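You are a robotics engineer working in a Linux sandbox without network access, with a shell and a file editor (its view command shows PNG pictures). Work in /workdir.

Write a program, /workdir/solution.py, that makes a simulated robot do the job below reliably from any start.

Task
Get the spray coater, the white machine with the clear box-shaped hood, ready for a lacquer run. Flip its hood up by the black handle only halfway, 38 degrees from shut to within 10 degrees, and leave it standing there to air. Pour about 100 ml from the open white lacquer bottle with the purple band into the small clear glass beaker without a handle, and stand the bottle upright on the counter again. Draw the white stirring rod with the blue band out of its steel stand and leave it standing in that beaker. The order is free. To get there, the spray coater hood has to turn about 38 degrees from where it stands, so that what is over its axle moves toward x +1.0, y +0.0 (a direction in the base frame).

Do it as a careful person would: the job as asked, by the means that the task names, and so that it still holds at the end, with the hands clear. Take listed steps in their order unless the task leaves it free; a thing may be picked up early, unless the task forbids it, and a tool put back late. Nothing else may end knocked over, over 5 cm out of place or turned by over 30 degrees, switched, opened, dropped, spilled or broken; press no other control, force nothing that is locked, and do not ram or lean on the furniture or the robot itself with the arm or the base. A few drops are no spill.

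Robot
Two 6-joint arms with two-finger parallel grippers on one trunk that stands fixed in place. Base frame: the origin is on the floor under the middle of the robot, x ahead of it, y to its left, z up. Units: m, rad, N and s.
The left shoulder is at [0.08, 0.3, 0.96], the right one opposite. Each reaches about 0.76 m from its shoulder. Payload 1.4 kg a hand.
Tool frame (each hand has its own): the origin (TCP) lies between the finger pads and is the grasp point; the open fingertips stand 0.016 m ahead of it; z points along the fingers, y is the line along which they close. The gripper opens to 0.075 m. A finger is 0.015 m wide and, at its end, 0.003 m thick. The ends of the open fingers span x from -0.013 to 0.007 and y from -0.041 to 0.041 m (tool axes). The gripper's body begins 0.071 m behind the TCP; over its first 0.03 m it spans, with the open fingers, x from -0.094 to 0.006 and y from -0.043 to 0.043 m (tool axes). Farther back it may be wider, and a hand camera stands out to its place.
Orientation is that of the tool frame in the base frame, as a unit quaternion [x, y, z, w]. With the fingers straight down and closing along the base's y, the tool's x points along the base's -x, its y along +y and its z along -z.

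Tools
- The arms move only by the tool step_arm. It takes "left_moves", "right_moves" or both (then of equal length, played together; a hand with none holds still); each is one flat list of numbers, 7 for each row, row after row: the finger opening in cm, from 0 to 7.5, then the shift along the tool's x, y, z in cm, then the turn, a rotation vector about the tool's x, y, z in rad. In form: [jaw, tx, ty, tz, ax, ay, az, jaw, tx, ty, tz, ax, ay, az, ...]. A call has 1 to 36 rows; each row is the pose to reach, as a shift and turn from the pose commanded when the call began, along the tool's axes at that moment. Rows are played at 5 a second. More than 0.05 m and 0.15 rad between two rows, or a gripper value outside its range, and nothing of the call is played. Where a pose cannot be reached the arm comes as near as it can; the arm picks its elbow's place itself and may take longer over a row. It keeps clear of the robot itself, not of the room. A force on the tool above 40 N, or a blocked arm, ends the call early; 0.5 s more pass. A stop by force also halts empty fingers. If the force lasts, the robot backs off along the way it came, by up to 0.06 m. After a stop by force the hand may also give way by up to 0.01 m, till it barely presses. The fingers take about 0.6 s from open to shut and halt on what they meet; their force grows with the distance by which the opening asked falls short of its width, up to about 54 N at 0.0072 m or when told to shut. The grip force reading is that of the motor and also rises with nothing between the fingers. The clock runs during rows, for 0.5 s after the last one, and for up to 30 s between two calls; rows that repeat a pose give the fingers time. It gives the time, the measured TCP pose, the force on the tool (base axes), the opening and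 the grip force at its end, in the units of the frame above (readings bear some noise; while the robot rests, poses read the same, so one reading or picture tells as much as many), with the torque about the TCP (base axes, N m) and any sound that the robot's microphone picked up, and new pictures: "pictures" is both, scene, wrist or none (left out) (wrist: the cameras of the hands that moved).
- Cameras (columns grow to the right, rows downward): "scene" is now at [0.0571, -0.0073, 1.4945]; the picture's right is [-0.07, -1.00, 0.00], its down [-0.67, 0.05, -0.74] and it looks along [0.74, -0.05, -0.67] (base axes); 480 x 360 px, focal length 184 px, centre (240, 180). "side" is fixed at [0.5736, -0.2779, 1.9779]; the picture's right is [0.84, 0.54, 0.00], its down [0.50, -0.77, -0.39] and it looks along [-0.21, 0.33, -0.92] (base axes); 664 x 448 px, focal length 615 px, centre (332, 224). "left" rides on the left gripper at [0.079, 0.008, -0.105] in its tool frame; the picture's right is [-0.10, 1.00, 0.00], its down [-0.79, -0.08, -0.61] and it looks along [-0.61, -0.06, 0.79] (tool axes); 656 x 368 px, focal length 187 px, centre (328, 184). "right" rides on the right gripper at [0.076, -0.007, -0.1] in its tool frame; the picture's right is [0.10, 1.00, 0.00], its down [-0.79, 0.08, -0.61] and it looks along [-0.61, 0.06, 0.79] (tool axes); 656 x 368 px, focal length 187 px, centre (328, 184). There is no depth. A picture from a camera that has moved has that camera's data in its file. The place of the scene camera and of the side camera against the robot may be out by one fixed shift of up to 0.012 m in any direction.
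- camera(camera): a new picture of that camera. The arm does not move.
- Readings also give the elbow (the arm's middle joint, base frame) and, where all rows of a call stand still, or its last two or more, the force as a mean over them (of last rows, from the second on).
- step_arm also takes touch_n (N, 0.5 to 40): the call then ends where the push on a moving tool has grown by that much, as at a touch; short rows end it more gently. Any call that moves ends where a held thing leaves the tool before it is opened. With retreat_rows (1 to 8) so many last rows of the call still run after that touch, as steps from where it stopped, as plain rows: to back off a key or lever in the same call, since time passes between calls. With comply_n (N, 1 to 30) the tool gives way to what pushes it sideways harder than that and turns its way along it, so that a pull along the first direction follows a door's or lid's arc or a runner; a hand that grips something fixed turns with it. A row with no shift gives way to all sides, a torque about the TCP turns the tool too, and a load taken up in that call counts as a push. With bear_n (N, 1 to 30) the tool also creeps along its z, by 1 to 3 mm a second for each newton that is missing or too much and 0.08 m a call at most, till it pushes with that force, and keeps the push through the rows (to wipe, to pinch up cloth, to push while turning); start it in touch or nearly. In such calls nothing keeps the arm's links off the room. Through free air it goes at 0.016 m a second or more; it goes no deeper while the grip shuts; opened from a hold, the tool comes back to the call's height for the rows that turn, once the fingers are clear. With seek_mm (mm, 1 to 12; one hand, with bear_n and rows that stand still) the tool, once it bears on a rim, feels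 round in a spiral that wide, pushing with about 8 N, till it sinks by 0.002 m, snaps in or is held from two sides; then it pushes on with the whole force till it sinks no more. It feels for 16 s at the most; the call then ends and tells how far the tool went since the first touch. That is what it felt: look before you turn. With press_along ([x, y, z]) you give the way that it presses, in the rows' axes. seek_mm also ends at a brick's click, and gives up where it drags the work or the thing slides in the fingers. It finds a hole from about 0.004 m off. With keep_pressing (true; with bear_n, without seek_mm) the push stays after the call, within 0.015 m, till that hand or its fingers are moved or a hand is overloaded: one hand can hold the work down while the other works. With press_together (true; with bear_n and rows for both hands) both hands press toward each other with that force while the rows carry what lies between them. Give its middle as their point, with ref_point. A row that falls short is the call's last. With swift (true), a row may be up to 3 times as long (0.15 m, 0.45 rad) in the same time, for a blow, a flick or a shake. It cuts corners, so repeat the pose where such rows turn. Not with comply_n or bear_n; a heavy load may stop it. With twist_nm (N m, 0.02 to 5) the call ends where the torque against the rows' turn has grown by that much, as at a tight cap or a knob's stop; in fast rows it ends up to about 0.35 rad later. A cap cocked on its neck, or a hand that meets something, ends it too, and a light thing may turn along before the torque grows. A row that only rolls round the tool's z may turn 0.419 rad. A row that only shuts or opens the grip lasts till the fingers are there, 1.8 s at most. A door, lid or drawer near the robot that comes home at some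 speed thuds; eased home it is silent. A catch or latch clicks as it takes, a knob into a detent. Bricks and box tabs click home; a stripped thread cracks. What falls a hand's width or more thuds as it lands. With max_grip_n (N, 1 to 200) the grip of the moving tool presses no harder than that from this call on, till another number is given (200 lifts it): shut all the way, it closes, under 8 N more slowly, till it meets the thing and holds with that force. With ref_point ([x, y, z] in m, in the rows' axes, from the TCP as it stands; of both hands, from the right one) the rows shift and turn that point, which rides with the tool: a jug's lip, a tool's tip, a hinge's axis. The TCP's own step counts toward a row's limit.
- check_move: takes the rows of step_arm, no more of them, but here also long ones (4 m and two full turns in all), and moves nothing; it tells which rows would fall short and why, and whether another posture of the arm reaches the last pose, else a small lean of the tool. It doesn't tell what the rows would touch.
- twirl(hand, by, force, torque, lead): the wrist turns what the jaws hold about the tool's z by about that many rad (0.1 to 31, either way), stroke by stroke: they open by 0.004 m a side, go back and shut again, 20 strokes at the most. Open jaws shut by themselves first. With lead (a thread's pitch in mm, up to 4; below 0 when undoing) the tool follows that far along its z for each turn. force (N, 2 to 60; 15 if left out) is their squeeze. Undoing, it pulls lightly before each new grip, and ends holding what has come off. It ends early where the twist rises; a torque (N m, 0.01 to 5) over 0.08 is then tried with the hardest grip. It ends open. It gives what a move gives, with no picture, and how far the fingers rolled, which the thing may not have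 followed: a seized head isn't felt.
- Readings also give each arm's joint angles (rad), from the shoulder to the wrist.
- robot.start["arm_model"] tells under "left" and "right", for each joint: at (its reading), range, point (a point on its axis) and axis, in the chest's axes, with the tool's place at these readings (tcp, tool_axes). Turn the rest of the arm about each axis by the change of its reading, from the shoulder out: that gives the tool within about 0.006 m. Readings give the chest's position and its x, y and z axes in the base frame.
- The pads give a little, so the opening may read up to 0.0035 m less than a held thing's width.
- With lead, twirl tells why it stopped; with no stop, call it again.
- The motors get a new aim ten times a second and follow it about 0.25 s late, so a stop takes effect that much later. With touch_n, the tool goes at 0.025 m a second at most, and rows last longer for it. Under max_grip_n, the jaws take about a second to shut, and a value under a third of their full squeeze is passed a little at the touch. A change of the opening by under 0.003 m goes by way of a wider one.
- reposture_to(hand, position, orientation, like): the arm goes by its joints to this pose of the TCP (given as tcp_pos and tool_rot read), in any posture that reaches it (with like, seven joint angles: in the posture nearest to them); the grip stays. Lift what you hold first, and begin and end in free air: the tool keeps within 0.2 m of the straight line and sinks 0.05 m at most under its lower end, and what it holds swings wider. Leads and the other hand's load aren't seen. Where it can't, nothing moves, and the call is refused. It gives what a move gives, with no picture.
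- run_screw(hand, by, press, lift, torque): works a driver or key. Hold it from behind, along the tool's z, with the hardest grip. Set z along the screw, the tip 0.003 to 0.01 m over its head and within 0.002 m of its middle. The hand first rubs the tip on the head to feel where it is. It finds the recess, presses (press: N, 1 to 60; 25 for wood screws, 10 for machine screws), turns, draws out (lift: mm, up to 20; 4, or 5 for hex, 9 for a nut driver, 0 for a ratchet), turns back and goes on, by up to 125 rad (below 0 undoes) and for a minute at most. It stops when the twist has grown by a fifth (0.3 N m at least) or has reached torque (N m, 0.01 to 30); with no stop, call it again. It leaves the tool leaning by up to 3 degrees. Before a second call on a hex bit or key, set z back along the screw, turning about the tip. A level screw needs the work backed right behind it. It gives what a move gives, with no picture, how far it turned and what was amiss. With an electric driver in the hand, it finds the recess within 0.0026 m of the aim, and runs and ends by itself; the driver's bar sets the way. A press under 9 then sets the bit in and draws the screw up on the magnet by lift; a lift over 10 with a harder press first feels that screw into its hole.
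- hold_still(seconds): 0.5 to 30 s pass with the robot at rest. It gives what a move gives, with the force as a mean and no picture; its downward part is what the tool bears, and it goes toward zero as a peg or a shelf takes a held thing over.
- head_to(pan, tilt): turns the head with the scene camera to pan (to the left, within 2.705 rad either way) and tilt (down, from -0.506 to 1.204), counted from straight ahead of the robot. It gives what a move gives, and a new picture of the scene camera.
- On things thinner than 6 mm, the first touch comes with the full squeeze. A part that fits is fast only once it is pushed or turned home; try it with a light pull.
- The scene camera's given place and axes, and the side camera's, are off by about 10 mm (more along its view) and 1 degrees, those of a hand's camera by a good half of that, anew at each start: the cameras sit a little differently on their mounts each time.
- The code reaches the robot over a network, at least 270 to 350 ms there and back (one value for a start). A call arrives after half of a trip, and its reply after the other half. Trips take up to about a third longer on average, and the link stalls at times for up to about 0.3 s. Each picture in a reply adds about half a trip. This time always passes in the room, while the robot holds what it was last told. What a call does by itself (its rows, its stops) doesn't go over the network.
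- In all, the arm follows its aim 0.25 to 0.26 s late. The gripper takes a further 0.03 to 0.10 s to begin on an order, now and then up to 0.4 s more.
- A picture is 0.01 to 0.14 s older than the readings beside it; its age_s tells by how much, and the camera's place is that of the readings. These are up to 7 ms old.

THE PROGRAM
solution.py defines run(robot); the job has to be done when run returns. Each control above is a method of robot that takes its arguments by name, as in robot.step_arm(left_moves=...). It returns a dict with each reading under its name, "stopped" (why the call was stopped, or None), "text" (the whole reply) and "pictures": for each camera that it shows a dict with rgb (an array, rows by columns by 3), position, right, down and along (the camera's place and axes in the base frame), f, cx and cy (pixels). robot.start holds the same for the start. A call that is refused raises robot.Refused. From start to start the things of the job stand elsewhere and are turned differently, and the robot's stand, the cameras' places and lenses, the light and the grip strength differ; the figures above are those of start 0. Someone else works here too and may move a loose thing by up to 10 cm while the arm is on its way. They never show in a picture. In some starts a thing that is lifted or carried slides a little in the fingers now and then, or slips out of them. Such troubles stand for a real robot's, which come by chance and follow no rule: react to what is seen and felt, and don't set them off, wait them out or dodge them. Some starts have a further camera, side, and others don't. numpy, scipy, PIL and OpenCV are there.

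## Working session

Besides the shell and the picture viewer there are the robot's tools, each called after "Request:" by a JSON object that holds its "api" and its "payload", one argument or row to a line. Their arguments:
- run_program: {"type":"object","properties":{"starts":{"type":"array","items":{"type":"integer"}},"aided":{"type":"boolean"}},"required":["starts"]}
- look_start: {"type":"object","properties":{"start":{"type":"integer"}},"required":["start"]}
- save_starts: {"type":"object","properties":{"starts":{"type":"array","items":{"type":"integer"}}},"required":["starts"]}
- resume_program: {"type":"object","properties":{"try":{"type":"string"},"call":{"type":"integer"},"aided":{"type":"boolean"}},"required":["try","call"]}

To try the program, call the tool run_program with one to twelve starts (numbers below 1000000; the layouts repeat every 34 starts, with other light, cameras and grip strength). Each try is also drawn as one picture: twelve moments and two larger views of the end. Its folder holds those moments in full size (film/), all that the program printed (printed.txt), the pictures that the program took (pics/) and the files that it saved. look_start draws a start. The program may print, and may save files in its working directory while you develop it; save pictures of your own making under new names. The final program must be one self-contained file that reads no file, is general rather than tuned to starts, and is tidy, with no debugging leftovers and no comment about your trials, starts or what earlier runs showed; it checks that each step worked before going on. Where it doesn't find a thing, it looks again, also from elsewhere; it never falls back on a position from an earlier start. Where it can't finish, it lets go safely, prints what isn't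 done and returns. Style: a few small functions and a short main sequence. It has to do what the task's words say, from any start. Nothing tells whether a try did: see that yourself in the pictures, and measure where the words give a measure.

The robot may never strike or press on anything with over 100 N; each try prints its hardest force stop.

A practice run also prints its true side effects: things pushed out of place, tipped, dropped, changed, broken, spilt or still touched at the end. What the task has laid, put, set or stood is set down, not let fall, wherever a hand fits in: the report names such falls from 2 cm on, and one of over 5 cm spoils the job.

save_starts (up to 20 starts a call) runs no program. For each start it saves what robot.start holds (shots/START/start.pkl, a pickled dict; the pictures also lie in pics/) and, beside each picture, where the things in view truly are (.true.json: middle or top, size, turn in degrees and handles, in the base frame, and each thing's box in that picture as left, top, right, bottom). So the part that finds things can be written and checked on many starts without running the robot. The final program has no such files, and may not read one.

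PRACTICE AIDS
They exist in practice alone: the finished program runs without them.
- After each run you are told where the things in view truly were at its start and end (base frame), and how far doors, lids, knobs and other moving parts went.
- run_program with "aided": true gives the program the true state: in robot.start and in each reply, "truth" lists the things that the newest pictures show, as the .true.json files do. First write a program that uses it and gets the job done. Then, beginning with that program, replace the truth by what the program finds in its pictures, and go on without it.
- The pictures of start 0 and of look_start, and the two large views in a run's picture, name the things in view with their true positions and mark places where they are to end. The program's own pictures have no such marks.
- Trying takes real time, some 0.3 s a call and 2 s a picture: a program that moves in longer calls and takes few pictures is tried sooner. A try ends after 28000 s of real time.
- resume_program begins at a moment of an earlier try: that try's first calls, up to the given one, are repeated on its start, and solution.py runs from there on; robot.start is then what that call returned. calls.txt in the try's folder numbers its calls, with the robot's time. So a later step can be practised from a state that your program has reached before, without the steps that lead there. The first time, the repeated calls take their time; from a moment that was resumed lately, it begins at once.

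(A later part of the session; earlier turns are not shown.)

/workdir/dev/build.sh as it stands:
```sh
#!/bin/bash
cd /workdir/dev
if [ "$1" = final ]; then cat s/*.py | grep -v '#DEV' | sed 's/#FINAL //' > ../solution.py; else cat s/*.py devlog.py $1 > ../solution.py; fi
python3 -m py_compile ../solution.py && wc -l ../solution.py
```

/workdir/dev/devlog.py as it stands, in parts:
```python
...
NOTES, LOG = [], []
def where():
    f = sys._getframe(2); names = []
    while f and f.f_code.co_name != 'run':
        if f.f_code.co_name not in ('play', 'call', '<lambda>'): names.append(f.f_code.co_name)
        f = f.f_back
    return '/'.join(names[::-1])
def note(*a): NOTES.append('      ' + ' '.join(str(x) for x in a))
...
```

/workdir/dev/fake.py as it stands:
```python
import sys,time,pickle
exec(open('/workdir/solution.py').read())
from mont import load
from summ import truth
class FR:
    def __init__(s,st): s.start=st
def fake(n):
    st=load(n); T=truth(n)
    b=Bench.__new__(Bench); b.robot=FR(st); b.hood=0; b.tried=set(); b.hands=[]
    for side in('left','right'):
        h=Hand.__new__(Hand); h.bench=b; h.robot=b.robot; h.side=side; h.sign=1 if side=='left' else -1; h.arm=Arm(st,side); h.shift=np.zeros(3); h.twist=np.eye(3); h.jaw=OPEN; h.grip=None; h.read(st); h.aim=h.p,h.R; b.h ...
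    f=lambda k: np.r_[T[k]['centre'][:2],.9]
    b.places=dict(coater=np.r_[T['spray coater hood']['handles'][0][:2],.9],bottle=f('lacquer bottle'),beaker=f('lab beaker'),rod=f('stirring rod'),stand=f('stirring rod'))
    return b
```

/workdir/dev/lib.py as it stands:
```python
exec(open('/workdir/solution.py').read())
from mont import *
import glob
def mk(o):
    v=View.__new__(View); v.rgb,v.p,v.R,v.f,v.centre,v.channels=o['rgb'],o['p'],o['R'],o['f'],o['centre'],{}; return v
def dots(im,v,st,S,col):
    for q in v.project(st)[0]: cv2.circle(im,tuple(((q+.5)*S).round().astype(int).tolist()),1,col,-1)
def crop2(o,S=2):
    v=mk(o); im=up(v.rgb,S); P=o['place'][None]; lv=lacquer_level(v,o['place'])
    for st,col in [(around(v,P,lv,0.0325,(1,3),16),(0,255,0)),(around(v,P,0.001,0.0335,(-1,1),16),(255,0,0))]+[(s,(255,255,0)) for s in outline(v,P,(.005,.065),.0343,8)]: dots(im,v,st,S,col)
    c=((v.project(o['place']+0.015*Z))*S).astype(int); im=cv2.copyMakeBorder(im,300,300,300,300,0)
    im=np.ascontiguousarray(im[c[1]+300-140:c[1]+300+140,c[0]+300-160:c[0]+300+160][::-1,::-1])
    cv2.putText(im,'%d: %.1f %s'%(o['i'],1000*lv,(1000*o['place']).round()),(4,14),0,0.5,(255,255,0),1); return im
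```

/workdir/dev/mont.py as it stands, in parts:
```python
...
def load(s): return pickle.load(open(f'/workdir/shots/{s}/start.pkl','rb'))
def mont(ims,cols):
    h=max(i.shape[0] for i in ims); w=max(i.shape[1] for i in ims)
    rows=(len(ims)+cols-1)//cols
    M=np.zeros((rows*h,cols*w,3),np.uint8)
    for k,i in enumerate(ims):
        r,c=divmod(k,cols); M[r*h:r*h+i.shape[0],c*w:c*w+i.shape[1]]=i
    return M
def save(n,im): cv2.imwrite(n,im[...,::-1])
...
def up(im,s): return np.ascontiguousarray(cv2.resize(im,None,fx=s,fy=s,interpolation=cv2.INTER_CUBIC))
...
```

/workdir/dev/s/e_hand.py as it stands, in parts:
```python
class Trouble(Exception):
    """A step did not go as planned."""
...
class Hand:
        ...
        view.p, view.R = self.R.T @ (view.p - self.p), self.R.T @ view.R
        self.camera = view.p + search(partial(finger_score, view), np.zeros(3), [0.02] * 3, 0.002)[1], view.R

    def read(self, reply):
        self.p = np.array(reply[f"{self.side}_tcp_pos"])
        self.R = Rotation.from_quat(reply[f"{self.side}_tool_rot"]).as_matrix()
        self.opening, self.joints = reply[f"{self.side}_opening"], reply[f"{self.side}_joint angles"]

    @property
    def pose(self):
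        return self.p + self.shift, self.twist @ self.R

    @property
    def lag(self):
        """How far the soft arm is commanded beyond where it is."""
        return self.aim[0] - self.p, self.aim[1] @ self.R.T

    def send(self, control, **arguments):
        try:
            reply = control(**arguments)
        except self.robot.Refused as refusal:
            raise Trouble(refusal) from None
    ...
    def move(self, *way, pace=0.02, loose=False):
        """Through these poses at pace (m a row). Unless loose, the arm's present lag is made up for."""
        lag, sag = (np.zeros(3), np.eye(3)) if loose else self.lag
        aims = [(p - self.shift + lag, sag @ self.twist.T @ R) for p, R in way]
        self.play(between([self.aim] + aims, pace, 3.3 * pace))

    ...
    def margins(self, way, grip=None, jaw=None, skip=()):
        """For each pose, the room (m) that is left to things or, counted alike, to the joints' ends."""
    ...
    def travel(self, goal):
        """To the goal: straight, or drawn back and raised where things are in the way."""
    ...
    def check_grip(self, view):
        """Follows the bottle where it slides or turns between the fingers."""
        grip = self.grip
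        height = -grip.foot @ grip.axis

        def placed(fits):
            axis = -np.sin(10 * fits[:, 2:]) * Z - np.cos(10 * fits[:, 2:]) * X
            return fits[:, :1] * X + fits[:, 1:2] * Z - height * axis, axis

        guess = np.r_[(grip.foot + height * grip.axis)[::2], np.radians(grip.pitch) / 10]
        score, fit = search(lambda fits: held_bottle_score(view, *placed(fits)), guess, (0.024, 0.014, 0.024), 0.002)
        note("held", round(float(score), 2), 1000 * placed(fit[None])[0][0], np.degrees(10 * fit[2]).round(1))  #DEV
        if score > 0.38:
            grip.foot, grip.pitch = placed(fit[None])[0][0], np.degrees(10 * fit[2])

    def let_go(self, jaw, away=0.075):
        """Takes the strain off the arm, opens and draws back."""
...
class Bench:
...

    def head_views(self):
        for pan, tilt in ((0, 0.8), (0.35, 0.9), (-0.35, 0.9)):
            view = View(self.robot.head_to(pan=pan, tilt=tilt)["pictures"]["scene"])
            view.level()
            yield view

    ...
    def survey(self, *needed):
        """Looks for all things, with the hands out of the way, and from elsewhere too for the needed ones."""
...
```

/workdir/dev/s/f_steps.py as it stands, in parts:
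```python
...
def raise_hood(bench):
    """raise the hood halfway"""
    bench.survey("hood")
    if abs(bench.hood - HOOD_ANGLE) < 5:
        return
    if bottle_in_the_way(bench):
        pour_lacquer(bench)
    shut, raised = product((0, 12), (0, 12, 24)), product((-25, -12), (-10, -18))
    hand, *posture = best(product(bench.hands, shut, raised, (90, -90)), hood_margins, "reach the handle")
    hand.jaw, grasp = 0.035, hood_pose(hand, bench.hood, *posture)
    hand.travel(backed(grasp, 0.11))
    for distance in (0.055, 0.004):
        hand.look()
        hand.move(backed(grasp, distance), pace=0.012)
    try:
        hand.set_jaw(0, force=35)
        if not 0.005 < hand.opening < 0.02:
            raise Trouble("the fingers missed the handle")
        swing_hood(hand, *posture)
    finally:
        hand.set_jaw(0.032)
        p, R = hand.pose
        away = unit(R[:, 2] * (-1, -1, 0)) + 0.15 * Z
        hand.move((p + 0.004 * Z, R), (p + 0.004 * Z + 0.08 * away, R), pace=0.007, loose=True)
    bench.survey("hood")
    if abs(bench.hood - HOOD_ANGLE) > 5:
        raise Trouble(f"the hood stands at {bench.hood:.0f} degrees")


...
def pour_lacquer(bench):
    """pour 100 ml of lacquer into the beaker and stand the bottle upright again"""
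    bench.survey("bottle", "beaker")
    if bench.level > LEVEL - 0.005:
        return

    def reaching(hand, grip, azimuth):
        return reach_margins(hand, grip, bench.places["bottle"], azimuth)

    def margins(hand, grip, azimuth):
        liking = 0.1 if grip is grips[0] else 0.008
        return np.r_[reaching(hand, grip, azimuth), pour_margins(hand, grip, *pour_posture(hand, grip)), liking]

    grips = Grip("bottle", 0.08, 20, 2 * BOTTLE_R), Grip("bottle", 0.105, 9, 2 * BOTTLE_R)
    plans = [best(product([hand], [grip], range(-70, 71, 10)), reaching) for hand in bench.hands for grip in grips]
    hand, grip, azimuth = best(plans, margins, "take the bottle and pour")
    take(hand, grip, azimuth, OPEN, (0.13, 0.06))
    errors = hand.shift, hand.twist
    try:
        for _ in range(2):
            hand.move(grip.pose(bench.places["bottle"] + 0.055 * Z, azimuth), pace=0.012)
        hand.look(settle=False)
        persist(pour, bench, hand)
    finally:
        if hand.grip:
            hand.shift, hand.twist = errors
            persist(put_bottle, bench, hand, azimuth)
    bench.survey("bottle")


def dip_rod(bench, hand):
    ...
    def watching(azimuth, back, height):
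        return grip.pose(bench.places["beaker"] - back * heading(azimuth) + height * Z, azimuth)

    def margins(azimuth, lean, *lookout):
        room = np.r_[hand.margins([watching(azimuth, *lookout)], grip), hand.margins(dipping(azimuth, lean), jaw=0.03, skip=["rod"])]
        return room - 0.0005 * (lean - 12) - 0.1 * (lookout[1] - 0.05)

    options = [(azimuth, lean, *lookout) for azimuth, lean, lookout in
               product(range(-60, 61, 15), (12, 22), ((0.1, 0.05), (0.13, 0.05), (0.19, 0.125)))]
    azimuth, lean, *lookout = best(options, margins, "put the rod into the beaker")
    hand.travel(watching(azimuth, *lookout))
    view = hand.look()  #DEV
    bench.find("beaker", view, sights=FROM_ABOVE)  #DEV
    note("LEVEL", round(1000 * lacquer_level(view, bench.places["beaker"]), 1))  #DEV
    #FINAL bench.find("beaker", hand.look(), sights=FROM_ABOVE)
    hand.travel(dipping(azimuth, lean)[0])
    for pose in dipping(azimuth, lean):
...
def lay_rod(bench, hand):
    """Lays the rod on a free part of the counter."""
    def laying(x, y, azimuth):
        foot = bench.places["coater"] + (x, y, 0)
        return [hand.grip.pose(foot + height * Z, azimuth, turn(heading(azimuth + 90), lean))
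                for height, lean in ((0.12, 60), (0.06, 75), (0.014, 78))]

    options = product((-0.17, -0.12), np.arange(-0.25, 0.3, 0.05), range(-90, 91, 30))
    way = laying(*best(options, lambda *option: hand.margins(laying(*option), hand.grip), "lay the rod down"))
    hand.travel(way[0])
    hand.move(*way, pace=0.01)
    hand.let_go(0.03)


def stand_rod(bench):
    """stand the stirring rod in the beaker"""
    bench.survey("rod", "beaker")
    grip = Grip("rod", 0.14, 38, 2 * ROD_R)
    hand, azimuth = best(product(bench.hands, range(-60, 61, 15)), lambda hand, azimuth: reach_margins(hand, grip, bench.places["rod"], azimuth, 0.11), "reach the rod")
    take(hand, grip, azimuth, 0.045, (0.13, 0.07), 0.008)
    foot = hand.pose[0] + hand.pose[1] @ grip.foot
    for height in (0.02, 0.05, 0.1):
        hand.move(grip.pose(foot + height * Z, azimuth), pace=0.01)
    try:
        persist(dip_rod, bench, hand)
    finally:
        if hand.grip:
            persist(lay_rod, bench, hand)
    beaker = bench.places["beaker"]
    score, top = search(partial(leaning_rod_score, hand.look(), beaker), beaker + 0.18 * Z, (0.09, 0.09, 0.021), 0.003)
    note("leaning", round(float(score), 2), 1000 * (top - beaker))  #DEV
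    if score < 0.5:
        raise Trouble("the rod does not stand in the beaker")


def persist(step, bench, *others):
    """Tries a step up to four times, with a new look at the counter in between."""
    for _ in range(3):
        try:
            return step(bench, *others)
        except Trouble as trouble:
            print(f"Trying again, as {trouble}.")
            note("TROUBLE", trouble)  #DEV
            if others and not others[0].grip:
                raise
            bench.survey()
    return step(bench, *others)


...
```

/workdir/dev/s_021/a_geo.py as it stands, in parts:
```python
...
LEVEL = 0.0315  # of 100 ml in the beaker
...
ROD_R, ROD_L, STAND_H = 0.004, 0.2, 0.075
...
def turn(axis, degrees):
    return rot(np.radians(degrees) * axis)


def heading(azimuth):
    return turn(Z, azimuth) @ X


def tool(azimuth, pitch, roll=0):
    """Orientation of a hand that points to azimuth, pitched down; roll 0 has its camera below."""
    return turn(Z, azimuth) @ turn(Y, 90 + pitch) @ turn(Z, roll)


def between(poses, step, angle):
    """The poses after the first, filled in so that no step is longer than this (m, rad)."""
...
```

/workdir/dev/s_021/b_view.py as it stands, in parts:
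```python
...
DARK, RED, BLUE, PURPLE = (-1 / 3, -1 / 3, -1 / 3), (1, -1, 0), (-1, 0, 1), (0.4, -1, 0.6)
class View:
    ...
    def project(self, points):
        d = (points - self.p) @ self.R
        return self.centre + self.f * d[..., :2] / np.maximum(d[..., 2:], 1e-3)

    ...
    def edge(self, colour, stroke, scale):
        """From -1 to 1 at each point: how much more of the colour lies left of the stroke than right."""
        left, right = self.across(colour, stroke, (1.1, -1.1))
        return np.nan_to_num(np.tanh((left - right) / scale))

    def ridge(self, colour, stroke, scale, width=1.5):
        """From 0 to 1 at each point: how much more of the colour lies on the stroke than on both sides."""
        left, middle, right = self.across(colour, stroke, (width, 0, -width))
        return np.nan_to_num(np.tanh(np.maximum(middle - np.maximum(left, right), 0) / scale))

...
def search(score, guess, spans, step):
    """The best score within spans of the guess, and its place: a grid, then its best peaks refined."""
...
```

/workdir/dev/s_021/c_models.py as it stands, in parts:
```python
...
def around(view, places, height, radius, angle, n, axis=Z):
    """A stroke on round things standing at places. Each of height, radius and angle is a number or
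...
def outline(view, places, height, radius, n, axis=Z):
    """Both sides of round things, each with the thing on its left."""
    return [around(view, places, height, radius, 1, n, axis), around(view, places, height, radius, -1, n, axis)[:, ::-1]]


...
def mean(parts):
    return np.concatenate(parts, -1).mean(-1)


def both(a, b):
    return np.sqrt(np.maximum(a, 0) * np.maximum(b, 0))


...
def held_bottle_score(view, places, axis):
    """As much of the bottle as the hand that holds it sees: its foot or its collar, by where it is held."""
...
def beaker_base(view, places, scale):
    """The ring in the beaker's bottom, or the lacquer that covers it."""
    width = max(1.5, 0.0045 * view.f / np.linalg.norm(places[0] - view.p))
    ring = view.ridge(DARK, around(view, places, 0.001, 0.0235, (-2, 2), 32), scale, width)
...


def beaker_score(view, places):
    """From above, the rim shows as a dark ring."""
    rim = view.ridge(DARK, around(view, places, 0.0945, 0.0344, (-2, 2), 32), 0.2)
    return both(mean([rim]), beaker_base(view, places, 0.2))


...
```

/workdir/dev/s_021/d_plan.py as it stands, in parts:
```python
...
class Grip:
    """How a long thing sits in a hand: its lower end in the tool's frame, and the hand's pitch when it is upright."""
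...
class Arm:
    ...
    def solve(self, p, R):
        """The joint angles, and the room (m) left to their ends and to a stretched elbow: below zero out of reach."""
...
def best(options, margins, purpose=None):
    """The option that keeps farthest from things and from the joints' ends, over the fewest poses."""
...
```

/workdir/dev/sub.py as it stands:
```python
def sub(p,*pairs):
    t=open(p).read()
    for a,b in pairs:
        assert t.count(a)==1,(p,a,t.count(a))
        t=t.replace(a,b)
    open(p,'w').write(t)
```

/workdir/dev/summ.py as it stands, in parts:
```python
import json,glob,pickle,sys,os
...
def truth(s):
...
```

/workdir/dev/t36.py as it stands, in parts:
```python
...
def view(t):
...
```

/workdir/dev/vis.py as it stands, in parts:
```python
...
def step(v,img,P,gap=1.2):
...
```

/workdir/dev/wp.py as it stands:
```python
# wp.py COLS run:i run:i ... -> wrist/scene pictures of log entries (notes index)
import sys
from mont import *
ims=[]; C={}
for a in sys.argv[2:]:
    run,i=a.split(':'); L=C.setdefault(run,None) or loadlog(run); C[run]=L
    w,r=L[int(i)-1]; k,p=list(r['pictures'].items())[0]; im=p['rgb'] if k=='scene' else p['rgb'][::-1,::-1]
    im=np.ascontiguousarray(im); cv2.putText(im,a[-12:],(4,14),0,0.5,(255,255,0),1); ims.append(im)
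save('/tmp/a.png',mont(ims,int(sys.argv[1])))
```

```bash
cd /workdir/dev; ./build.sh >/dev/null; cat > t93.py <<'E'
exec(open('lib.py').read())
ims=[]
for run,i in (('025_start27',105),('021_start400803',84),('021_start285949',84),('020_start418',84),('018_start212',73),('020_start309',87),('019_start236',87),('021_start33675',82)):
    o=[o for o in pickle.load(open(f'caph/{run}.pkl','rb')) if o['i']==i][0]; v=mk(o); S=8
    c=v.project(o['place']+0.045*Z).round().astype(int); 
    im=up(v.rgb,S); im2=im.copy(); P=o['place'][None]
    for st,col in [(around(v,P,0.0945,0.0344,(-2,2),32),(0,255,0)),(around(v,P,0.003,0.033,(-.9,.9),16),(255,0,0))]+[(s,(255,255,0)) for s in outline(v,P,(.004,.02),.033,5)]: dots(im2,v,st,S,col)
    sl=np.s_[(c[1]-24)*S:(c[1]+24)*S,(c[0]-20)*S:(c[0]+20)*S]
    ims.append(np.ascontiguousarray(im2[sl]))
    rim=lambda P: mean([v.ridge(DARK, around(v, P, 0.0945, 0.0344, (-2, 2), 32), 0.2)])[0]
    print(run,'at place rim %.2f base %.2f'%(rim(P),beaker_base(v,P,.2)[0]),'got rim %.2f base %.2f'%(rim(o['got'][None]),beaker_base(v,o['got'][None],.2)[0]))
save('/tmp/a.png',mont(ims,4))
E
python3 t93.py
```

```text
025_start27 at place rim 0.24 base 0.60 got rim 0.39 base 0.60
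021_start400803 at place rim 0.35 base 0.51 got rim 0.38 base 0.57
021_start285949 at place rim 0.19 base 0.52 got rim 0.04 base 0.36
020_start418 at place rim 0.19 base 0.52 got rim 0.11 base 0.41
018_start212 at place rim 0.40 base 0.50 got rim 0.39 base 0.53
020_start309 at place rim 0.42 base 0.48 got rim 0.43 base 0.49
019_start236 at place rim 0.41 base 0.50 got rim 0.42 base 0.50
021_start33675 at place rim 0.74 base 0.58 got rim 0.75 base 0.60
```

View /tmp/a.png

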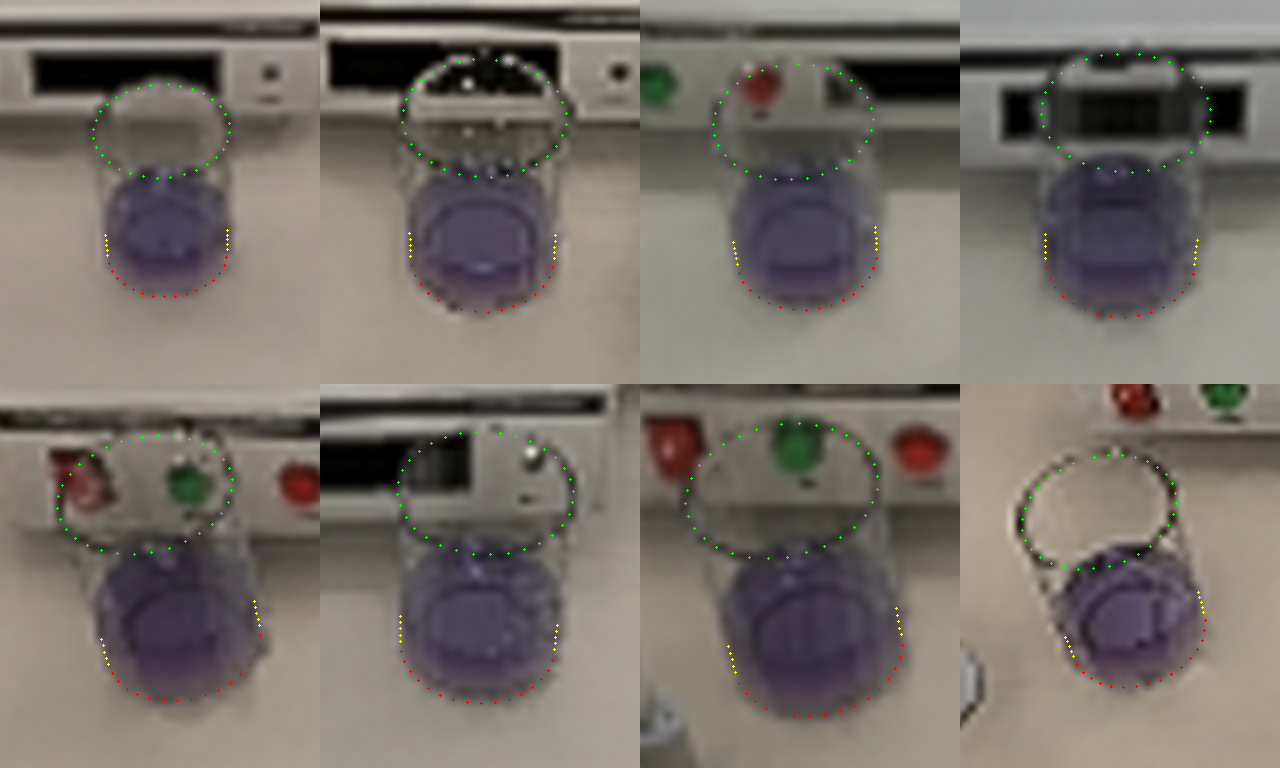

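```bash
cd /workdir/dev; cat > t94.py <<'E'
exec(open('lib.py').read())
def filled(view,places,sc=0.08,lv=0.032,r=0.033):
    st=outline(view,places,(0.004,lv),r,6)+[around(view,places,0.004,r,(-0.9,0.9),14),around(view,places,lv,r,(1.1,2.9),14)]
    return mean([view.edge(PURPLE,s,sc) for s in st])
for f in sorted(glob.glob('caph/*.pkl')):
    O=pickle.load(open(f,'rb')); H=[o for o in O if o['kind']=='head']; D=[o for o in O if o['kind']=='dip']
    if not H: continue
    out=[]
    for o in H[:1]+H[-1:]+D[:2]:
        v=mk(o); m=partial(filled,v); ref=H[0]['place']
        if o['kind']=='head': g,sp,stp=o['coater']*(1,0,1)-0.08*X,(0.13,0.45,0),0.004
        else: g,sp,stp=o['place'],(0.11,0.11,0.018),0.003
        s,p=search(m,g,sp,stp)
        s2,p2=search(lambda P:np.where(np.linalg.norm((P-p)[:,:2],axis=1)<0.06,0,m(P)),g,sp[:2]+(0,),0.006)
        out.append('%s %.2f %s (%.2f)'%(o['kind'][0],s,(1000*(p-ref)).round().astype(int),s2))
    print(f[5:20],' | '.join(out),flush=True)
E
python3 t94.py
```

```text
018_start212.pk h 0.78 [1 0 0] (0.29) | h 0.81 [1 1 0] (0.29) | d 0.61 [ 4 -1 -2] (0.31)
019_start236.pk h 0.77 [0 0 0] (0.36) | h 0.77 [ 1 -1  0] (0.28)
020_start309.pk h 0.76 [ 1 -1  0] (0.41) | h 0.79 [ 0 -1  0] (0.34) | d 0.65 [-4 -1  1] (0.20)
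020_start418.pk h 0.78 [1 2 0] (0.36) | h 0.77 [-1  2  0] (0.36) | d 0.54 [ 0 -1 -2] (0.31)
021_start285949 h 0.77 [1 0 0] (0.30) | h 0.79 [ 0 -1  0] (0.31) | d 0.63 [ 4  0 -4] (0.18)
021_start33675. h 0.84 [-1  0  0] (0.43) | h 0.86 [-1  0  0] (0.39) | d 0.73 [ 3  2 -4] (0.14)
021_start400803 h 0.77 [0 0 0] (0.38) | h 0.81 [0 0 0] (0.38) | d 0.61 [ 5  0 -5] (0.21)
021_start591884 h 0.79 [1 0 0] (0.29) | h 0.80 [1 0 0] (0.27) | d 0.64 [ 2  2 -1] (0.18)
025_start22.pkl h 0.80 [-1  0  0] (0.33) | h 0.82 [  8 -13   0] (0.34) | d 0.28 [193  20  -9] (0.21) | d 0.73 [ 10 -12  -2] (0.20)
025_start25.pkl h 0.85 [0 1 0] (0.30) | h 0.87 [1 1 0] (0.28) | d 0.84 [ 5  1 -4] (0.19) | d 0.71 [ 2  2 -2] (0.15)
025_start27.pkl h 0.87 [2 0 0] (0.28) | h 0.86 [1 0 0] (0.31) | d 0.39 [ 47  -8 -25] (0.18) | d 0.46 [14 -8 -7] (0.19)
```

```bash
cd /workdir/dev; python3 - <<'E'
from sub import sub
sub('s/c_models.py',
('''    """From above, the rim shows as a dark ring."""
    rim = view.ridge(DARK, around(view, places, 0.0945, 0.0344, (-2, 2), 32), 0.2)
    return both(mean([rim]), beaker_base(view, places, 0.2))
''','''    """From above, the rim shows as a dark ring, and the full measure of lacquer as a purple patch."""
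    ring = partial(around, view, places)
    rim = view.ridge(DARK, ring(0.0945, 0.0344, (-2, 2), 32), 0.2)
    patch = outline(view, places, (0.004, LEVEL), 0.033, 6)
    patch += [ring(0.004, 0.033, (-0.9, 0.9), 14), ring(LEVEL, 0.033, (1.1, 2.9), 14)]
    filled = mean([view.edge(PURPLE, s, 0.08) for s in patch]) - 0.18
    return np.maximum(both(mean([rim]), beaker_base(view, places, 0.2)), filled)
'''))
sub('s/f_steps.py',
('((0.1, 0.05), (0.13, 0.05), (0.19, 0.125))','((0.13, 0.035), (0.16, 0.05), (0.22, 0.11))'),
('0.1 * (lookout[1] - 0.05)','0.1 * (lookout[1] - 0.035)'))
E
./build.sh; cat > t95.py <<'E'
exec(open('fake.py').read())
np.set_printoptions(precision=0,suppress=True,linewidth=200)
b=fake(27); b.hood=38; hand=b.hands[0]; hand.grip=Grip("rod", 0.14, 38, 2 * ROD_R); del b.places['rod']
for az in range(-90,91,30):
  print(az,end=' ')
  for pitch in (60,75,90,105):
    foot=b.places['coater']+(-.12,.1,0)
    p=foot+.03*Z; R=tool(az,pitch)
    q,room=hand.arm.solve(p[None],R[None]); print(pitch,(1000*room),end=' | ')
  print()
print(np.degrees(hand.arm.span))
E
python3 t95.py
```

```text
1030 ../solution.py
-90 60 [26.] | 75 [19.] | 90 [5.] | 105 [-107.] | 
-60 60 [75.] | 75 [36.] | 90 [-174.] | 105 [-346.] | 
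-30 60 [103.] | 75 [41.] | 90 [-207.] | 105 [-360.] | 
0 60 [107.] | 75 [42.] | 90 [-250.] | 105 [-363.] | 
30 60 [87.] | 75 [38.] | 90 [-117.] | 105 [-351.] | 
60 60 [49.] | 75 [28.] | 90 [-14.] | 105 [-313.] | 
90 60 [-209.] | 75 [-3.] | 90 [17.] | 105 [28.] | 
[[-148.  173.]
 [ -88.  118.]
 [   2.  175.]
 [ -88.   88.]
 [   2.  178.]
 [-118.  118.]]
```

```bash
cd /workdir/dev; f(){ grep -E "$2" ../runs/$1/notes.txt | head -1 | awk -v r=$1 '{print r":"$1}'; }; python3 wp.py 2 $(f 021_start33675 "pour_lacquer/look/pic") $(f 021_start33675 "put_bottle/look/pic") $(f 021_start400803 "pour_lacquer/look/pic") $(f 021_start520115 "put_bottle/look/pic"); for r in ../runs/0{18,19,20,21,25}*; do echo -n "${r:8}: "; grep -A1 -E "(pour_lacquer|put_bottle)/look/pic" $r/notes.txt | grep held | sed 's/ *held //' | tr '\n' '|'; echo -n " pour min "; grep -A1 -E "pour/look/pic" $r/notes.txt | grep held | awk '{print $2}' | sort | head -1; done
```

```text
018_start205: 0.33 [77.4  0.  26.3] 19.6|0.35 [77.5  0.  25.9] 19.0| pour min 0.41
018_start210: 0.44 [74.6  0.  31.3] 21.1|0.5 [85.3  0.  37.8] 23.5| pour min 0.53
018_start211: 0.46 [103.9   0.   15.5] 8.4|0.53 [103.5   0.   16.4] 8.6| pour min 0.55
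018_start212: 0.6 [75.2  0.  29.9] 22.0|0.51 [76.2  0.  27.6] 19.5| pour min 0.55
018_start218: 0.37 [75.9  0.  33. ] 20.3|0.37 [84.9  0.  35.8] 21.9| pour min 0.39
018_start220: 0.65 [75.6  0.  29. ] 20.1|0.65 [76.   0.  28.2] 19.2| pour min 0.69
019_start218: 0.3 [56.2  0.  16.5] 17.4|0.31 [56.5  0.  19.3] 20.8| pour min 0.37
019_start222: 0.46 [76.3  0.  27.7] 21.0|0.43 [77.8  0.  27.7] 21.3| pour min 0.51
019_start224: 0.55 [75.2  0.  27.8] 19.4|0.62 [75.7  0.  26.8] 18.6| pour min 0.65
019_start236: 0.61 [77.4  0.  27.3] 19.8|0.48 [84.5  0.  24.4] 23.9| pour min 0.57
020_start236: 0.54 [74.1  0.  28.1] 18.9|0.53 [73.4  0.  29.8] 20.3| pour min 0.59
020_start309: 0.48 [69.   0.  27.6] 19.8|0.49 [69.   0.  27.7] 19.7| pour min 0.48
020_start344: 0.6 [72.9  0.  30. ] 21.7|0.56 [72.1  0.  32.1] 23.3| pour min 0.64
020_start418: 0.56 [73.4  0.  29.5] 19.8|0.52 [73.2  0.  30.4] 20.5| pour min 0.64
020_start523: 0.44 [81.   0.  22.2] 17.0|0.45 [81.3  0.  22.5] 17.0| pour min 0.51
020_start631: 0.58 [72.6  0.  30.8] 20.7|0.49 [73.5  0.  30. ] 20.0| pour min 0.54
021_start278821: 0.65 [73.2  0.  34.5] 21.7|0.6 [73.6  0.  33.4] 20.8| pour min 0.59
021_start285949: 0.61 [71.2  0.  31.1] 20.5|0.58 [73.   0.  30.7] 22.4| pour min 0.61
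021_start33675: 0.36 [50.6  0.  18.2] 20.1|0.37 [78.   0.  12.5] 8.3| pour min 0.48
021_start400803: 0.41 [76.8  0.  27.9] 19.2|0.41 [77.1  0.  26.4] 18.3| pour min 0.57
021_start520115: 0.71 [76.7  0.  27.8] 20.2|0.41 [88.6  0.  19.3] 22.2| pour min 0.46
021_start591884: 0.49 [75.4  0.  28.6] 20.2|0.45 [78.1  0.  27.3] 21.5| pour min 0.41
025_start22: 0.52 [71.   0.  31.6] 20.6|0.57 [71.8  0.  28.3] 20.0| pour min 0.46
025_start23: 0.6 [74.2  0.  28.2] 19.9|0.53 [74.2  0.  27.9] 19.5| pour min 0.6
025_start24: 0.67 [74.3  0.  29.8] 20.8|0.54 [84.9  0.  42.5] 26.2| pour min 0.53
025_start25: 0.64 [72.8  0.  30.8] 19.4|0.66 [72.4  0.  31.5] 20.2| pour min 0.68
025_start27: 0.48 [73.   0.  35.8] 20.2|0.51 [73.1  0.  35. ] 20.1| pour min 0.48
025_start520115: 0.63 [73.3  0.  27.6] 21.2|0.55 [81.5  0.  44.5] 31.1| pour min 0.63
```

View /tmp/a.png

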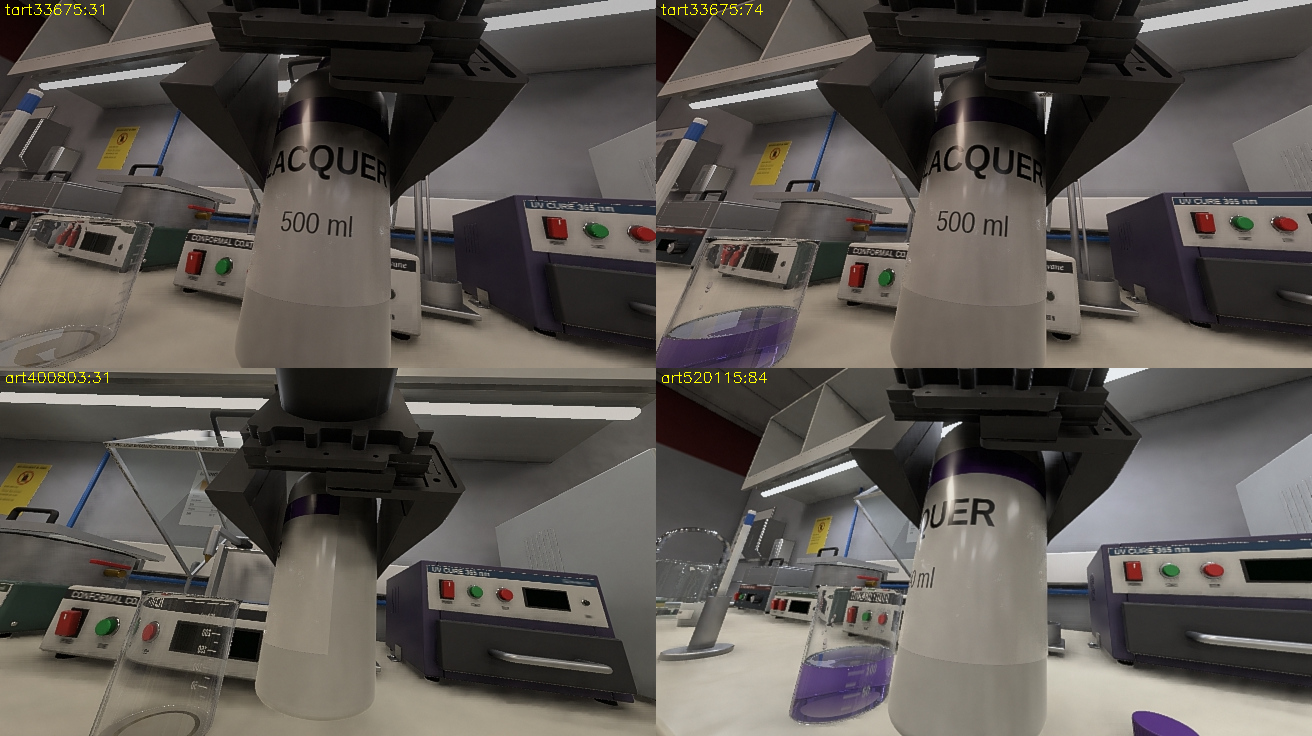

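```bash
cd /workdir/dev; python3 - <<'E'
from sub import sub
sub('s/e_hand.py',
('''        guess = np.r_[(grip.foot + height * grip.axis)[::2], np.radians(grip.pitch) / 10]
        score, fit = search(lambda fits: held_bottle_score(view, *placed(fits)), guess, (0.024, 0.014, 0.024), 0.002)
''','''        def likeness(fits):
            return held_bottle_score(view, *placed(fits)) - 2 * np.linalg.norm(fits - guess, axis=1)

        guess = np.r_[(grip.foot + height * grip.axis)[::2], np.radians(grip.pitch) / 10]
        score, fit = search(likeness, guess, (0.024, 0.014, 0.024), 0.002)
'''),
('if score > 0.38:\n            grip.foot','if score > 0.36:\n            grip.foot'),
('''    def head_views(self):
''','''    @property
    def free_hands(self):
        return [hand for hand in self.hands if not hand.grip]

    def head_views(self):
'''))
sub('s/f_steps.py',
('product(bench.hands, shut, raised','product(bench.free_hands, shut, raised'),
('for hand in bench.hands for grip in grips]','for hand in bench.free_hands for grip in grips]'),
('product(bench.hands, range(-60, 61, 15))','product(bench.free_hands, range(-60, 61, 15))'),
('''    """Lays the rod on a free part of the counter."""
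    def laying(x, y, azimuth):
        foot = bench.places["coater"] + (x, y, 0)
        return [hand.grip.pose(foot + height * Z, azimuth, turn(heading(azimuth + 90), lean))
                for height, lean in ((0.12, 60), (0.06, 75), (0.014, 78))]

    options = product((-0.17, -0.12), np.arange(-0.25, 0.3, 0.05), range(-90, 91, 30))
    way = laying(*best(options, lambda *option: hand.margins(laying(*option), hand.grip), "lay the rod down"))
    hand.travel(way[0])
    hand.move(*way, pace=0.01)
    hand.let_go(0.03)
''','''    """Lowers the leaning rod onto a free part of the counter, where it turns in the fingers till it lies flat."""
    def laying(x, y, azimuth):
        return [(bench.places["coater"] + (x, y, height), tool(azimuth, 72)) for height in (0.15, 0.08, 0.022)]

    flat = Grip("rod", 0.14, 72 - 90, 2 * ROD_R)
    options = product((-0.11, -0.07), np.arange(-0.25, 0.3, 0.05), (-80, -65, 65, 80))
    way = laying(*best(options, lambda *option: hand.margins(laying(*option), flat), "lay the rod down"))
    hand.travel(way[0])
    for pose in (*way, way[-1]):
        hand.move(pose, pace=0.008)
    hand.let_go(0.03)
'''),
('''    """Tries a step up to four times, with a new look at the counter in between."""
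    for _ in range(3):
        try:
            return step(bench, *others)
        except Trouble as trouble:
            print(f"Trying again, as {trouble}.")
            note("TROUBLE", trouble)  #DEV
            if others and not others[0].grip:
                raise
            bench.survey()
''','''    """Tries a step up to four times while the hands hold what they held, with a new look in between."""
    free_hands = bench.free_hands
    for _ in range(3):
        try:
            return step(bench, *others)
        except Trouble as trouble:
            note("TROUBLE", trouble)  #DEV
            if bench.free_hands != free_hands:
                raise
            print(f"Trying again, as {trouble}.")
            bench.survey()
'''))
E
cat > devfail.py <<'E'


def dip_rod(bench, hand):
    raise Trouble("test")
def pour_lacquer(bench):
    """skip"""
def raise_hood(bench):
    """skip"""
E
./build.sh devfail.py
```

```text
1046 ../solution.py
```

Request:
{"api": "run_program", "payload": {
  "starts": [27,5],
  "aided": true
}}

```text
start 27: the program ran to its end; ended at 56 s after 23 calls; force stops 0; side effects: stir rod is still touched; picture: runs/026_start27/film.png
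truly, at the start (base frame, m): spray coater hood middle [0.777, 0.12, 1.112], turned to -0.0 degrees (shut 0.0, open 75.0); lacquer bottle middle [0.602, -0.128, 0.994], turned 117.0 degrees; lab beaker middle [0.56, 0.039, 0.947], turned 42.0 degrees; wash counter top [0.55, -0.05, 0.9], turned -90.0 degrees; stirring rod middle [0.495, 0.329, 1.008], turned -180.0 degrees; lid middle [0.57, -0.21, 0.908], turned -180.0 degrees; stirring rod stand middle [0.495, 0.329, 0.937], turned -180.0 degrees; spray coater power switch middle [0.653, 0.252, 0.946], turned to -7.0 degrees (shut -7.0, open 7.0); spray coater start button middle [0.654, 0.204, 0.946], slid to -0.0 (shut 0.0, open 0.003); spray coater stop button middle [0.654, 0.154, 0.946], slid to -0.0 (shut 0.0, open 0.003); circuit board middle [0.55, -0.65, 0.908], turned -180.0 degrees; ultraviolet curing box drawer middle [0.799, -0.37, 0.951], slid to 0.0 (shut 0.0, open 0.16); potting mould middle [0.55, 0.637, 0.925], turned -90.0 degrees; wash cupboard second door middle [0.46, 0.415, 0.493], turned to 0.0 degrees (shut 0.0, open 95.0)
truly, at the end (base frame, m): spray coater hood middle [0.777, 0.12, 1.112], turned to -0.0 degrees (shut 0.0, open 75.0); lacquer bottle middle [0.602, -0.128, 0.994], turned 117.0 degrees; lab beaker middle [0.56, 0.039, 0.947], turned 42.0 degrees; wash counter top [0.55, -0.05, 0.9], turned -90.0 degrees; stirring rod middle [0.316, 0.406, 1.038], turned -180.0 degrees; stirring rod stand middle [0.495, 0.329, 0.937], turned -180.0 degrees; potting mould middle [0.55, 0.637, 0.925], turned -90.0 degrees; spray coater power switch middle [0.653, 0.252, 0.946], turned to -7.0 degrees (shut -7.0, open 7.0); lid middle [0.57, -0.21, 0.908], turned -180.0 degrees;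 spray coater start button middle [0.654, 0.204, 0.946], slid to -0.0 (shut 0.0, open 0.003); circuit board middle [0.55, -0.65, 0.908], turned -180.0 degrees; vacuum chamber pump switch middle [0.683, 0.602, 0.943], turned to -7.0 degrees (shut -7.0, open 7.0); spray coater stop button middle [0.654, 0.154, 0.946], slid to -0.0 (shut 0.0, open 0.003)
truly, parts that move: spray coater hood turns from 0 (shut) to 75 (open) degrees: -0 at the start, -0 to -0 on the way, -0 at the end; spray coater power switch turns from -7 (shut) to 7 (open) degrees: -7 at the start, -7 to -7 on the way, -7 at the end; spray coater start button slides from 0 (shut) to 3 (open) mm: -0 at the start, -0 to -0 on the way, -0 at the end; spray coater stop button slides from 0 (shut) to 3 (open) mm: -0 at the start, -0 to -0 on the way, -0 at the end; ultraviolet curing box drawer slides from 0 (shut) to 160 (open) mm: 0 at the start, 0 to 0 on the way, 0 at the end; wash cupboard second door turns from 0 (shut) to 95 (open) degrees: 0 at the start, 0 to 0 on the way, 0 at the end; vacuum chamber vent valve turns from 0 (shut) to 90 (open) degrees: 0 at the start, 0 to 0 on the way, 0 at the end; vacuum chamber pump switch turns from -7 (shut) to 7 (open) degrees: -7 at the start, -7 to -7 on the way, -7 at the end
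Trying again, as test.
Trying again, as test.
Trying again, as test.
Trying again, as there is no room to lay the rod down.
Trying again, as there is no room to lay the rod down.
Trying again, as there is no room to lay the rod down.
Not done: stand the stirring rod in the beaker, as there is no room to lay the rod down.

start 5: the program ran to its end; ended at 56 s after 23 calls; force stops 0; side effects: stir rod is still touched; picture: runs/026_start5/film.png
truly, at the start (base frame, m): spray coater hood middle [0.727, 0.07, 1.112], turned to -0.0 degrees (shut 0.0, open 75.0); lacquer bottle middle [0.453, -0.185, 0.994], turned -86.0 degrees; lab beaker middle [0.554, 0.127, 0.947], turned 80.0 degrees; wash counter top [0.5, -0.1, 0.9], turned -90.0 degrees; stirring rod middle [0.474, 0.212, 1.008], turned -180.0 degrees; stirring rod stand middle [0.474, 0.212, 0.937], turned -180.0 degrees; lid middle [0.52, -0.26, 0.908], turned -180.0 degrees; potting mould middle [0.529, 0.52, 0.925], turned -90.0 degrees; spray coater power switch middle [0.603, 0.202, 0.946], turned to -7.0 degrees (shut -7.0, open 7.0); wash cupboard second door middle [0.41, 0.365, 0.493], turned to 0.0 degrees (shut 0.0, open 95.0); vacuum chamber pump switch middle [0.633, 0.552, 0.943], turned to -7.0 degrees (shut -7.0, open 7.0); ultraviolet curing box power switch middle [0.713, -0.311, 1.048], turned to -7.0 degrees (shut -7.0, open 7.0); wash cupboard third door middle [0.41, -0.125, 0.493], turned to 0.0 degrees (shut 0.0, open 95.0); vacuum chamber power switch middle [0.633, 0.596, 0.943], turned to -7.0 degrees (shut -7.0, open 7.0); circuit board middle [0.5, -0.7, 0.908], turned -180.0 degrees
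truly, at the end (base frame, m): spray coater hood middle [0.727, 0.07, 1.112], turned to -0.0 degrees (shut 0.0, open 75.0); lacquer bottle middle [0.453, -0.185, 0.994], turned -86.0 degrees; lab beaker middle [0.554, 0.127, 0.947], turned 80.0 degrees; wash counter top [0.5, -0.1, 0.9], turned -90.0 degrees; stirring rod middle [0.33, 0.424, 1.043], turned -165.0 degrees; potting mould middle [0.529, 0.52, 0.925], turned -90.0 degrees; stirring rod stand middle [0.474, 0.211, 0.937], turned -180.0 degrees; measuring jug middle [0.529, 0.68, 0.972], turned -90.0 degrees; vacuum chamber pump switch middle [0.633, 0.552, 0.943], turned to -7.0 degrees (shut -7.0, open 7.0); lid middle [0.52, -0.26, 0.908], turned -180.0 degrees; vacuum chamber power switch middle [0.633, 0.596, 0.943], turned to -7.0 degrees (shut -7.0, open 7.0); spray coater power switch middle [0.603, 0.202, 0.946], turned to -7.0 degrees (shut -7.0, open 7.0); spray coater start button middle [0.604, 0.154, 0.946], slid to -0.0 (shut 0.0, open 0.003); vacuum chamber vent valve middle [0.744, 0.365, 1.035], turned to 0.0 degrees (shut 0.0, open 90.0); circuit board middle [0.5, -0.7, 0.908], turned -180.0 degrees; spray coater stop button middle [0.604, 0.104, 0.946], slid to -0.0 (shut 0.0, open 0.003)
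truly, parts that move: spray coater hood turns from 0 (shut) to 75 (open) degrees: -0 at the start, -0 to -0 on the way, -0 at the end; spray coater power switch turns from -7 (shut) to 7 (open) degrees: -7 at the start, -7 to -7 on the way, -7 at the end; wash cupboard second door turns from 0 (shut) to 95 (open) degrees: 0 at the start, 0 to 0 on the way, 0 at the end; vacuum chamber pump switch turns from -7 (shut) to 7 (open) degrees: -7 at the start, -7 to -7 on the way, -7 at the end; ultraviolet curing box power switch turns from -7 (shut) to 7 (open) degrees: -7 at the start, -7 to -7 on the way, -7 at the end; wash cupboard third door turns from 0 (shut) to 95 (open) degrees: 0 at the start, 0 to 0 on the way, 0 at the end; vacuum chamber power switch turns from -7 (shut) to 7 (open) degrees: -7 at the start, -7 to -7 on the way, -7 at the end; vacuum chamber vent valve turns from 0 (shut) to 90 (open) degrees: 0 at the start, 0 to 0 on the way, 0 at the end
Trying again, as test.
Trying again, as test.
Trying again, as test.
Trying again, as there is no room to lay the rod down.
Trying again, as there is no room to lay the rod down.
Trying again, as there is no room to lay the rod down.
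Not done: stand the stirring rod in the beaker, as there is no room to lay the rod down.
```

```bash
cd /workdir/dev; grep "plan lay" ../runs/026_*/notes.txt | head -8; ./build.sh; cat > t95.py <<'E'
exec(open('fake.py').read())
np.set_printoptions(precision=0,suppress=True,linewidth=200)
flat = Grip("rod", 0.14, 72 - 90, 2 * ROD_R)
for n in range(0,34,3):
  b=fake(n); b.hood=38; hand=b.hands[0]; hand.grip=Grip("rod", 0.14, 38, 2 * ROD_R)
  def laying(x, y, azimuth,pitch):
        return [(b.places["coater"] + (x, y, height), tool(azimuth, pitch)) for height in (0.15, 0.08, 0.022)]
  m=lambda *o: hand.margins(laying(*o), Grip("rod", 0.14, o[3] - 90, 2 * ROD_R))
  o=best(product((-0.15,-0.11, -0.07), np.arange(-0.25, 0.4, 0.05), range(-90,91,15),(72,)),m)
  print(n,np.round(o,2).tolist(),1000*m(*o))
E
python3 t95.py
```

```text
../runs/026_start27/notes.txt:      plan lay the rod down [-0.11, np.float64(-0.050000000000000044), -65] room -157
../runs/026_start27/notes.txt:      plan lay the rod down [-0.11, np.float64(-0.050000000000000044), -65] room -157
../runs/026_start27/notes.txt:      plan lay the rod down [-0.11, np.float64(-0.050000000000000044), -65] room -157
../runs/026_start27/notes.txt:      plan lay the rod down [-0.11, np.float64(-0.050000000000000044), -65] room -157
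../runs/026_start5/notes.txt:      plan lay the rod down [-0.11, np.float64(-0.050000000000000044), -65] room -109
../runs/026_start5/notes.txt:      plan lay the rod down [-0.11, np.float64(-0.050000000000000044), -65] room -109
../runs/026_start5/notes.txt:      plan lay the rod down [-0.11, np.float64(-0.050000000000000044), -65] room -109
../runs/026_start5/notes.txt:      plan lay the rod down [-0.11, np.float64(-0.050000000000000044), -65] room -109
1038 ../solution.py
0 [-0.15, 0.25, 0.0, 72.0] [28. 64.  6.]
3 [-0.15, 0.25, 0.0, 72.0] [28. 64.  6.]
6 [-0.15, 0.25, 0.0, 72.0] [ 7. 61.  6.]
9 [-0.15, 0.25, 0.0, 72.0] [28. 52.  6.]
12 [-0.15, 0.25, 0.0, 72.0] [28. 64.  6.]
15 [-0.15, 0.3, 15.0, 72.0] [26. 46.  6.]
18 [-0.15, 0.25, 0.0, 72.0] [28. 64.  6.]
21 [-0.15, 0.3, 0.0, 72.0] [27. 56.  6.]
24 [-0.15, 0.3, 15.0, 72.0] [26. 46.  6.]
27 [-0.15, 0.15, 0.0, 72.0] [ 7. 32.  6.]
30 [-0.15, 0.3, 0.0, 72.0] [28. 56.  6.]
33 [-0.15, 0.15, 0.0, 72.0] [ 7. 28.  6.]
```

```bash
cd /workdir/dev; python3 - <<'E'
from sub import sub
sub('s/f_steps.py',
('''        return [(bench.places["coater"] + (x, y, height), tool(azimuth, 72)) for height in (0.15, 0.08, 0.022)]

    flat = Grip("rod", 0.14, 72 - 90, 2 * ROD_R)
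    options = product((-0.11, -0.07), np.arange(-0.25, 0.3, 0.05), (-80, -65, 65, 80))
''','''        return [(bench.places["coater"] + (x, y, height), tool(azimuth, pitch))
                for height, pitch in ((0.17, 50), (0.13, 60), (0.075, 60), (0.022, 68))]

    flat = Grip("rod", 0.14, 68 - 90, 2 * ROD_R)
    options = product((-0.11, -0.09), np.arange(-0.3, 0.4, 0.04), range(-60, 61, 15))
'''))
E
./build.sh; cat > t95.py <<'E'
exec(open('fake.py').read())
np.set_printoptions(precision=0,suppress=True,linewidth=200)
for n in range(0,34,2):
 out=[]
 for hood in (0,38):
  b=fake(n); b.hood=hood; hand=b.hands[0]; hand.grip=Grip("rod", 0.14, 38, 2 * ROD_R); del b.places['rod']
  hand.travel=hand.let_go=lambda *a:None; hand.move=lambda *a,**k:None
  try: lay_rod(b,hand)
  except Trouble: pass
  out.append(NOTES[-1][24:].replace('np.float64','')[:70])
 print(n,*out)
E
python3 t95.py; ./build.sh devfail.py
```

```text
1039 ../solution.py
0 own [-0.11, (0.2199999999999998), 0] room 7 own [-0.11, (0.25999999999999973), 0] room 7
2 own [-0.11, (0.29999999999999966), -15] room 7 own [-0.11, (0.29999999999999966), -15] room 7
4 own [-0.11, (0.2199999999999998), 0] room 7 own [-0.11, (0.25999999999999973), 0] room 7
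6 own [-0.11, (0.2199999999999998), 0] room 7 own [-0.11, (0.2199999999999998), 0] room 7
8 own [-0.11, (0.29999999999999966), -15] room 7 own [-0.11, (0.29999999999999966), -15] room 7
10 own [-0.11, (0.25999999999999973), 0] room 7 own [-0.11, (0.25999999999999973), 0] room 7
12 own [-0.11, (0.2199999999999998), 0] room 7 own [-0.11, (0.25999999999999973), 0] room 7
14 own [-0.11, (0.25999999999999973), -15] room 7 own [-0.11, (0.25999999999999973), -15] room 7
16 own [-0.11, (0.29999999999999966), -15] room 7 own [-0.11, (0.05999999999999983), 0] room 7
18 own [-0.11, (0.2199999999999998), 0] room 7 own [-0.11, (0.25999999999999973), 0] room 7
20 own [-0.11, (0.29999999999999966), -15] room 7 own [-0.11, (0.29999999999999966), -15] room 7
22 own [-0.11, (0.29999999999999966), -15] room 7 own [-0.11, (0.29999999999999966), -15] room 7
24 own [-0.11, (0.29999999999999966), -15] room 7 own [-0.11, (0.09999999999999981), 0] room 7
26 own [-0.11, (0.29999999999999966), -15] room 7 own [-0.11, (0.29999999999999966), -15] room 7
28 own [-0.11, (0.2199999999999998), 0] room 7 own [-0.11, (0.25999999999999973), 0] room 7
30 own [-0.11, (0.25999999999999973), 0] room 7 own [-0.11, (0.25999999999999973), 0] room 7
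32 own [-0.11, (0.2199999999999998), 0] room 7 own [-0.11, (0.25999999999999973), 0] room 7
1047 ../solution.py
```

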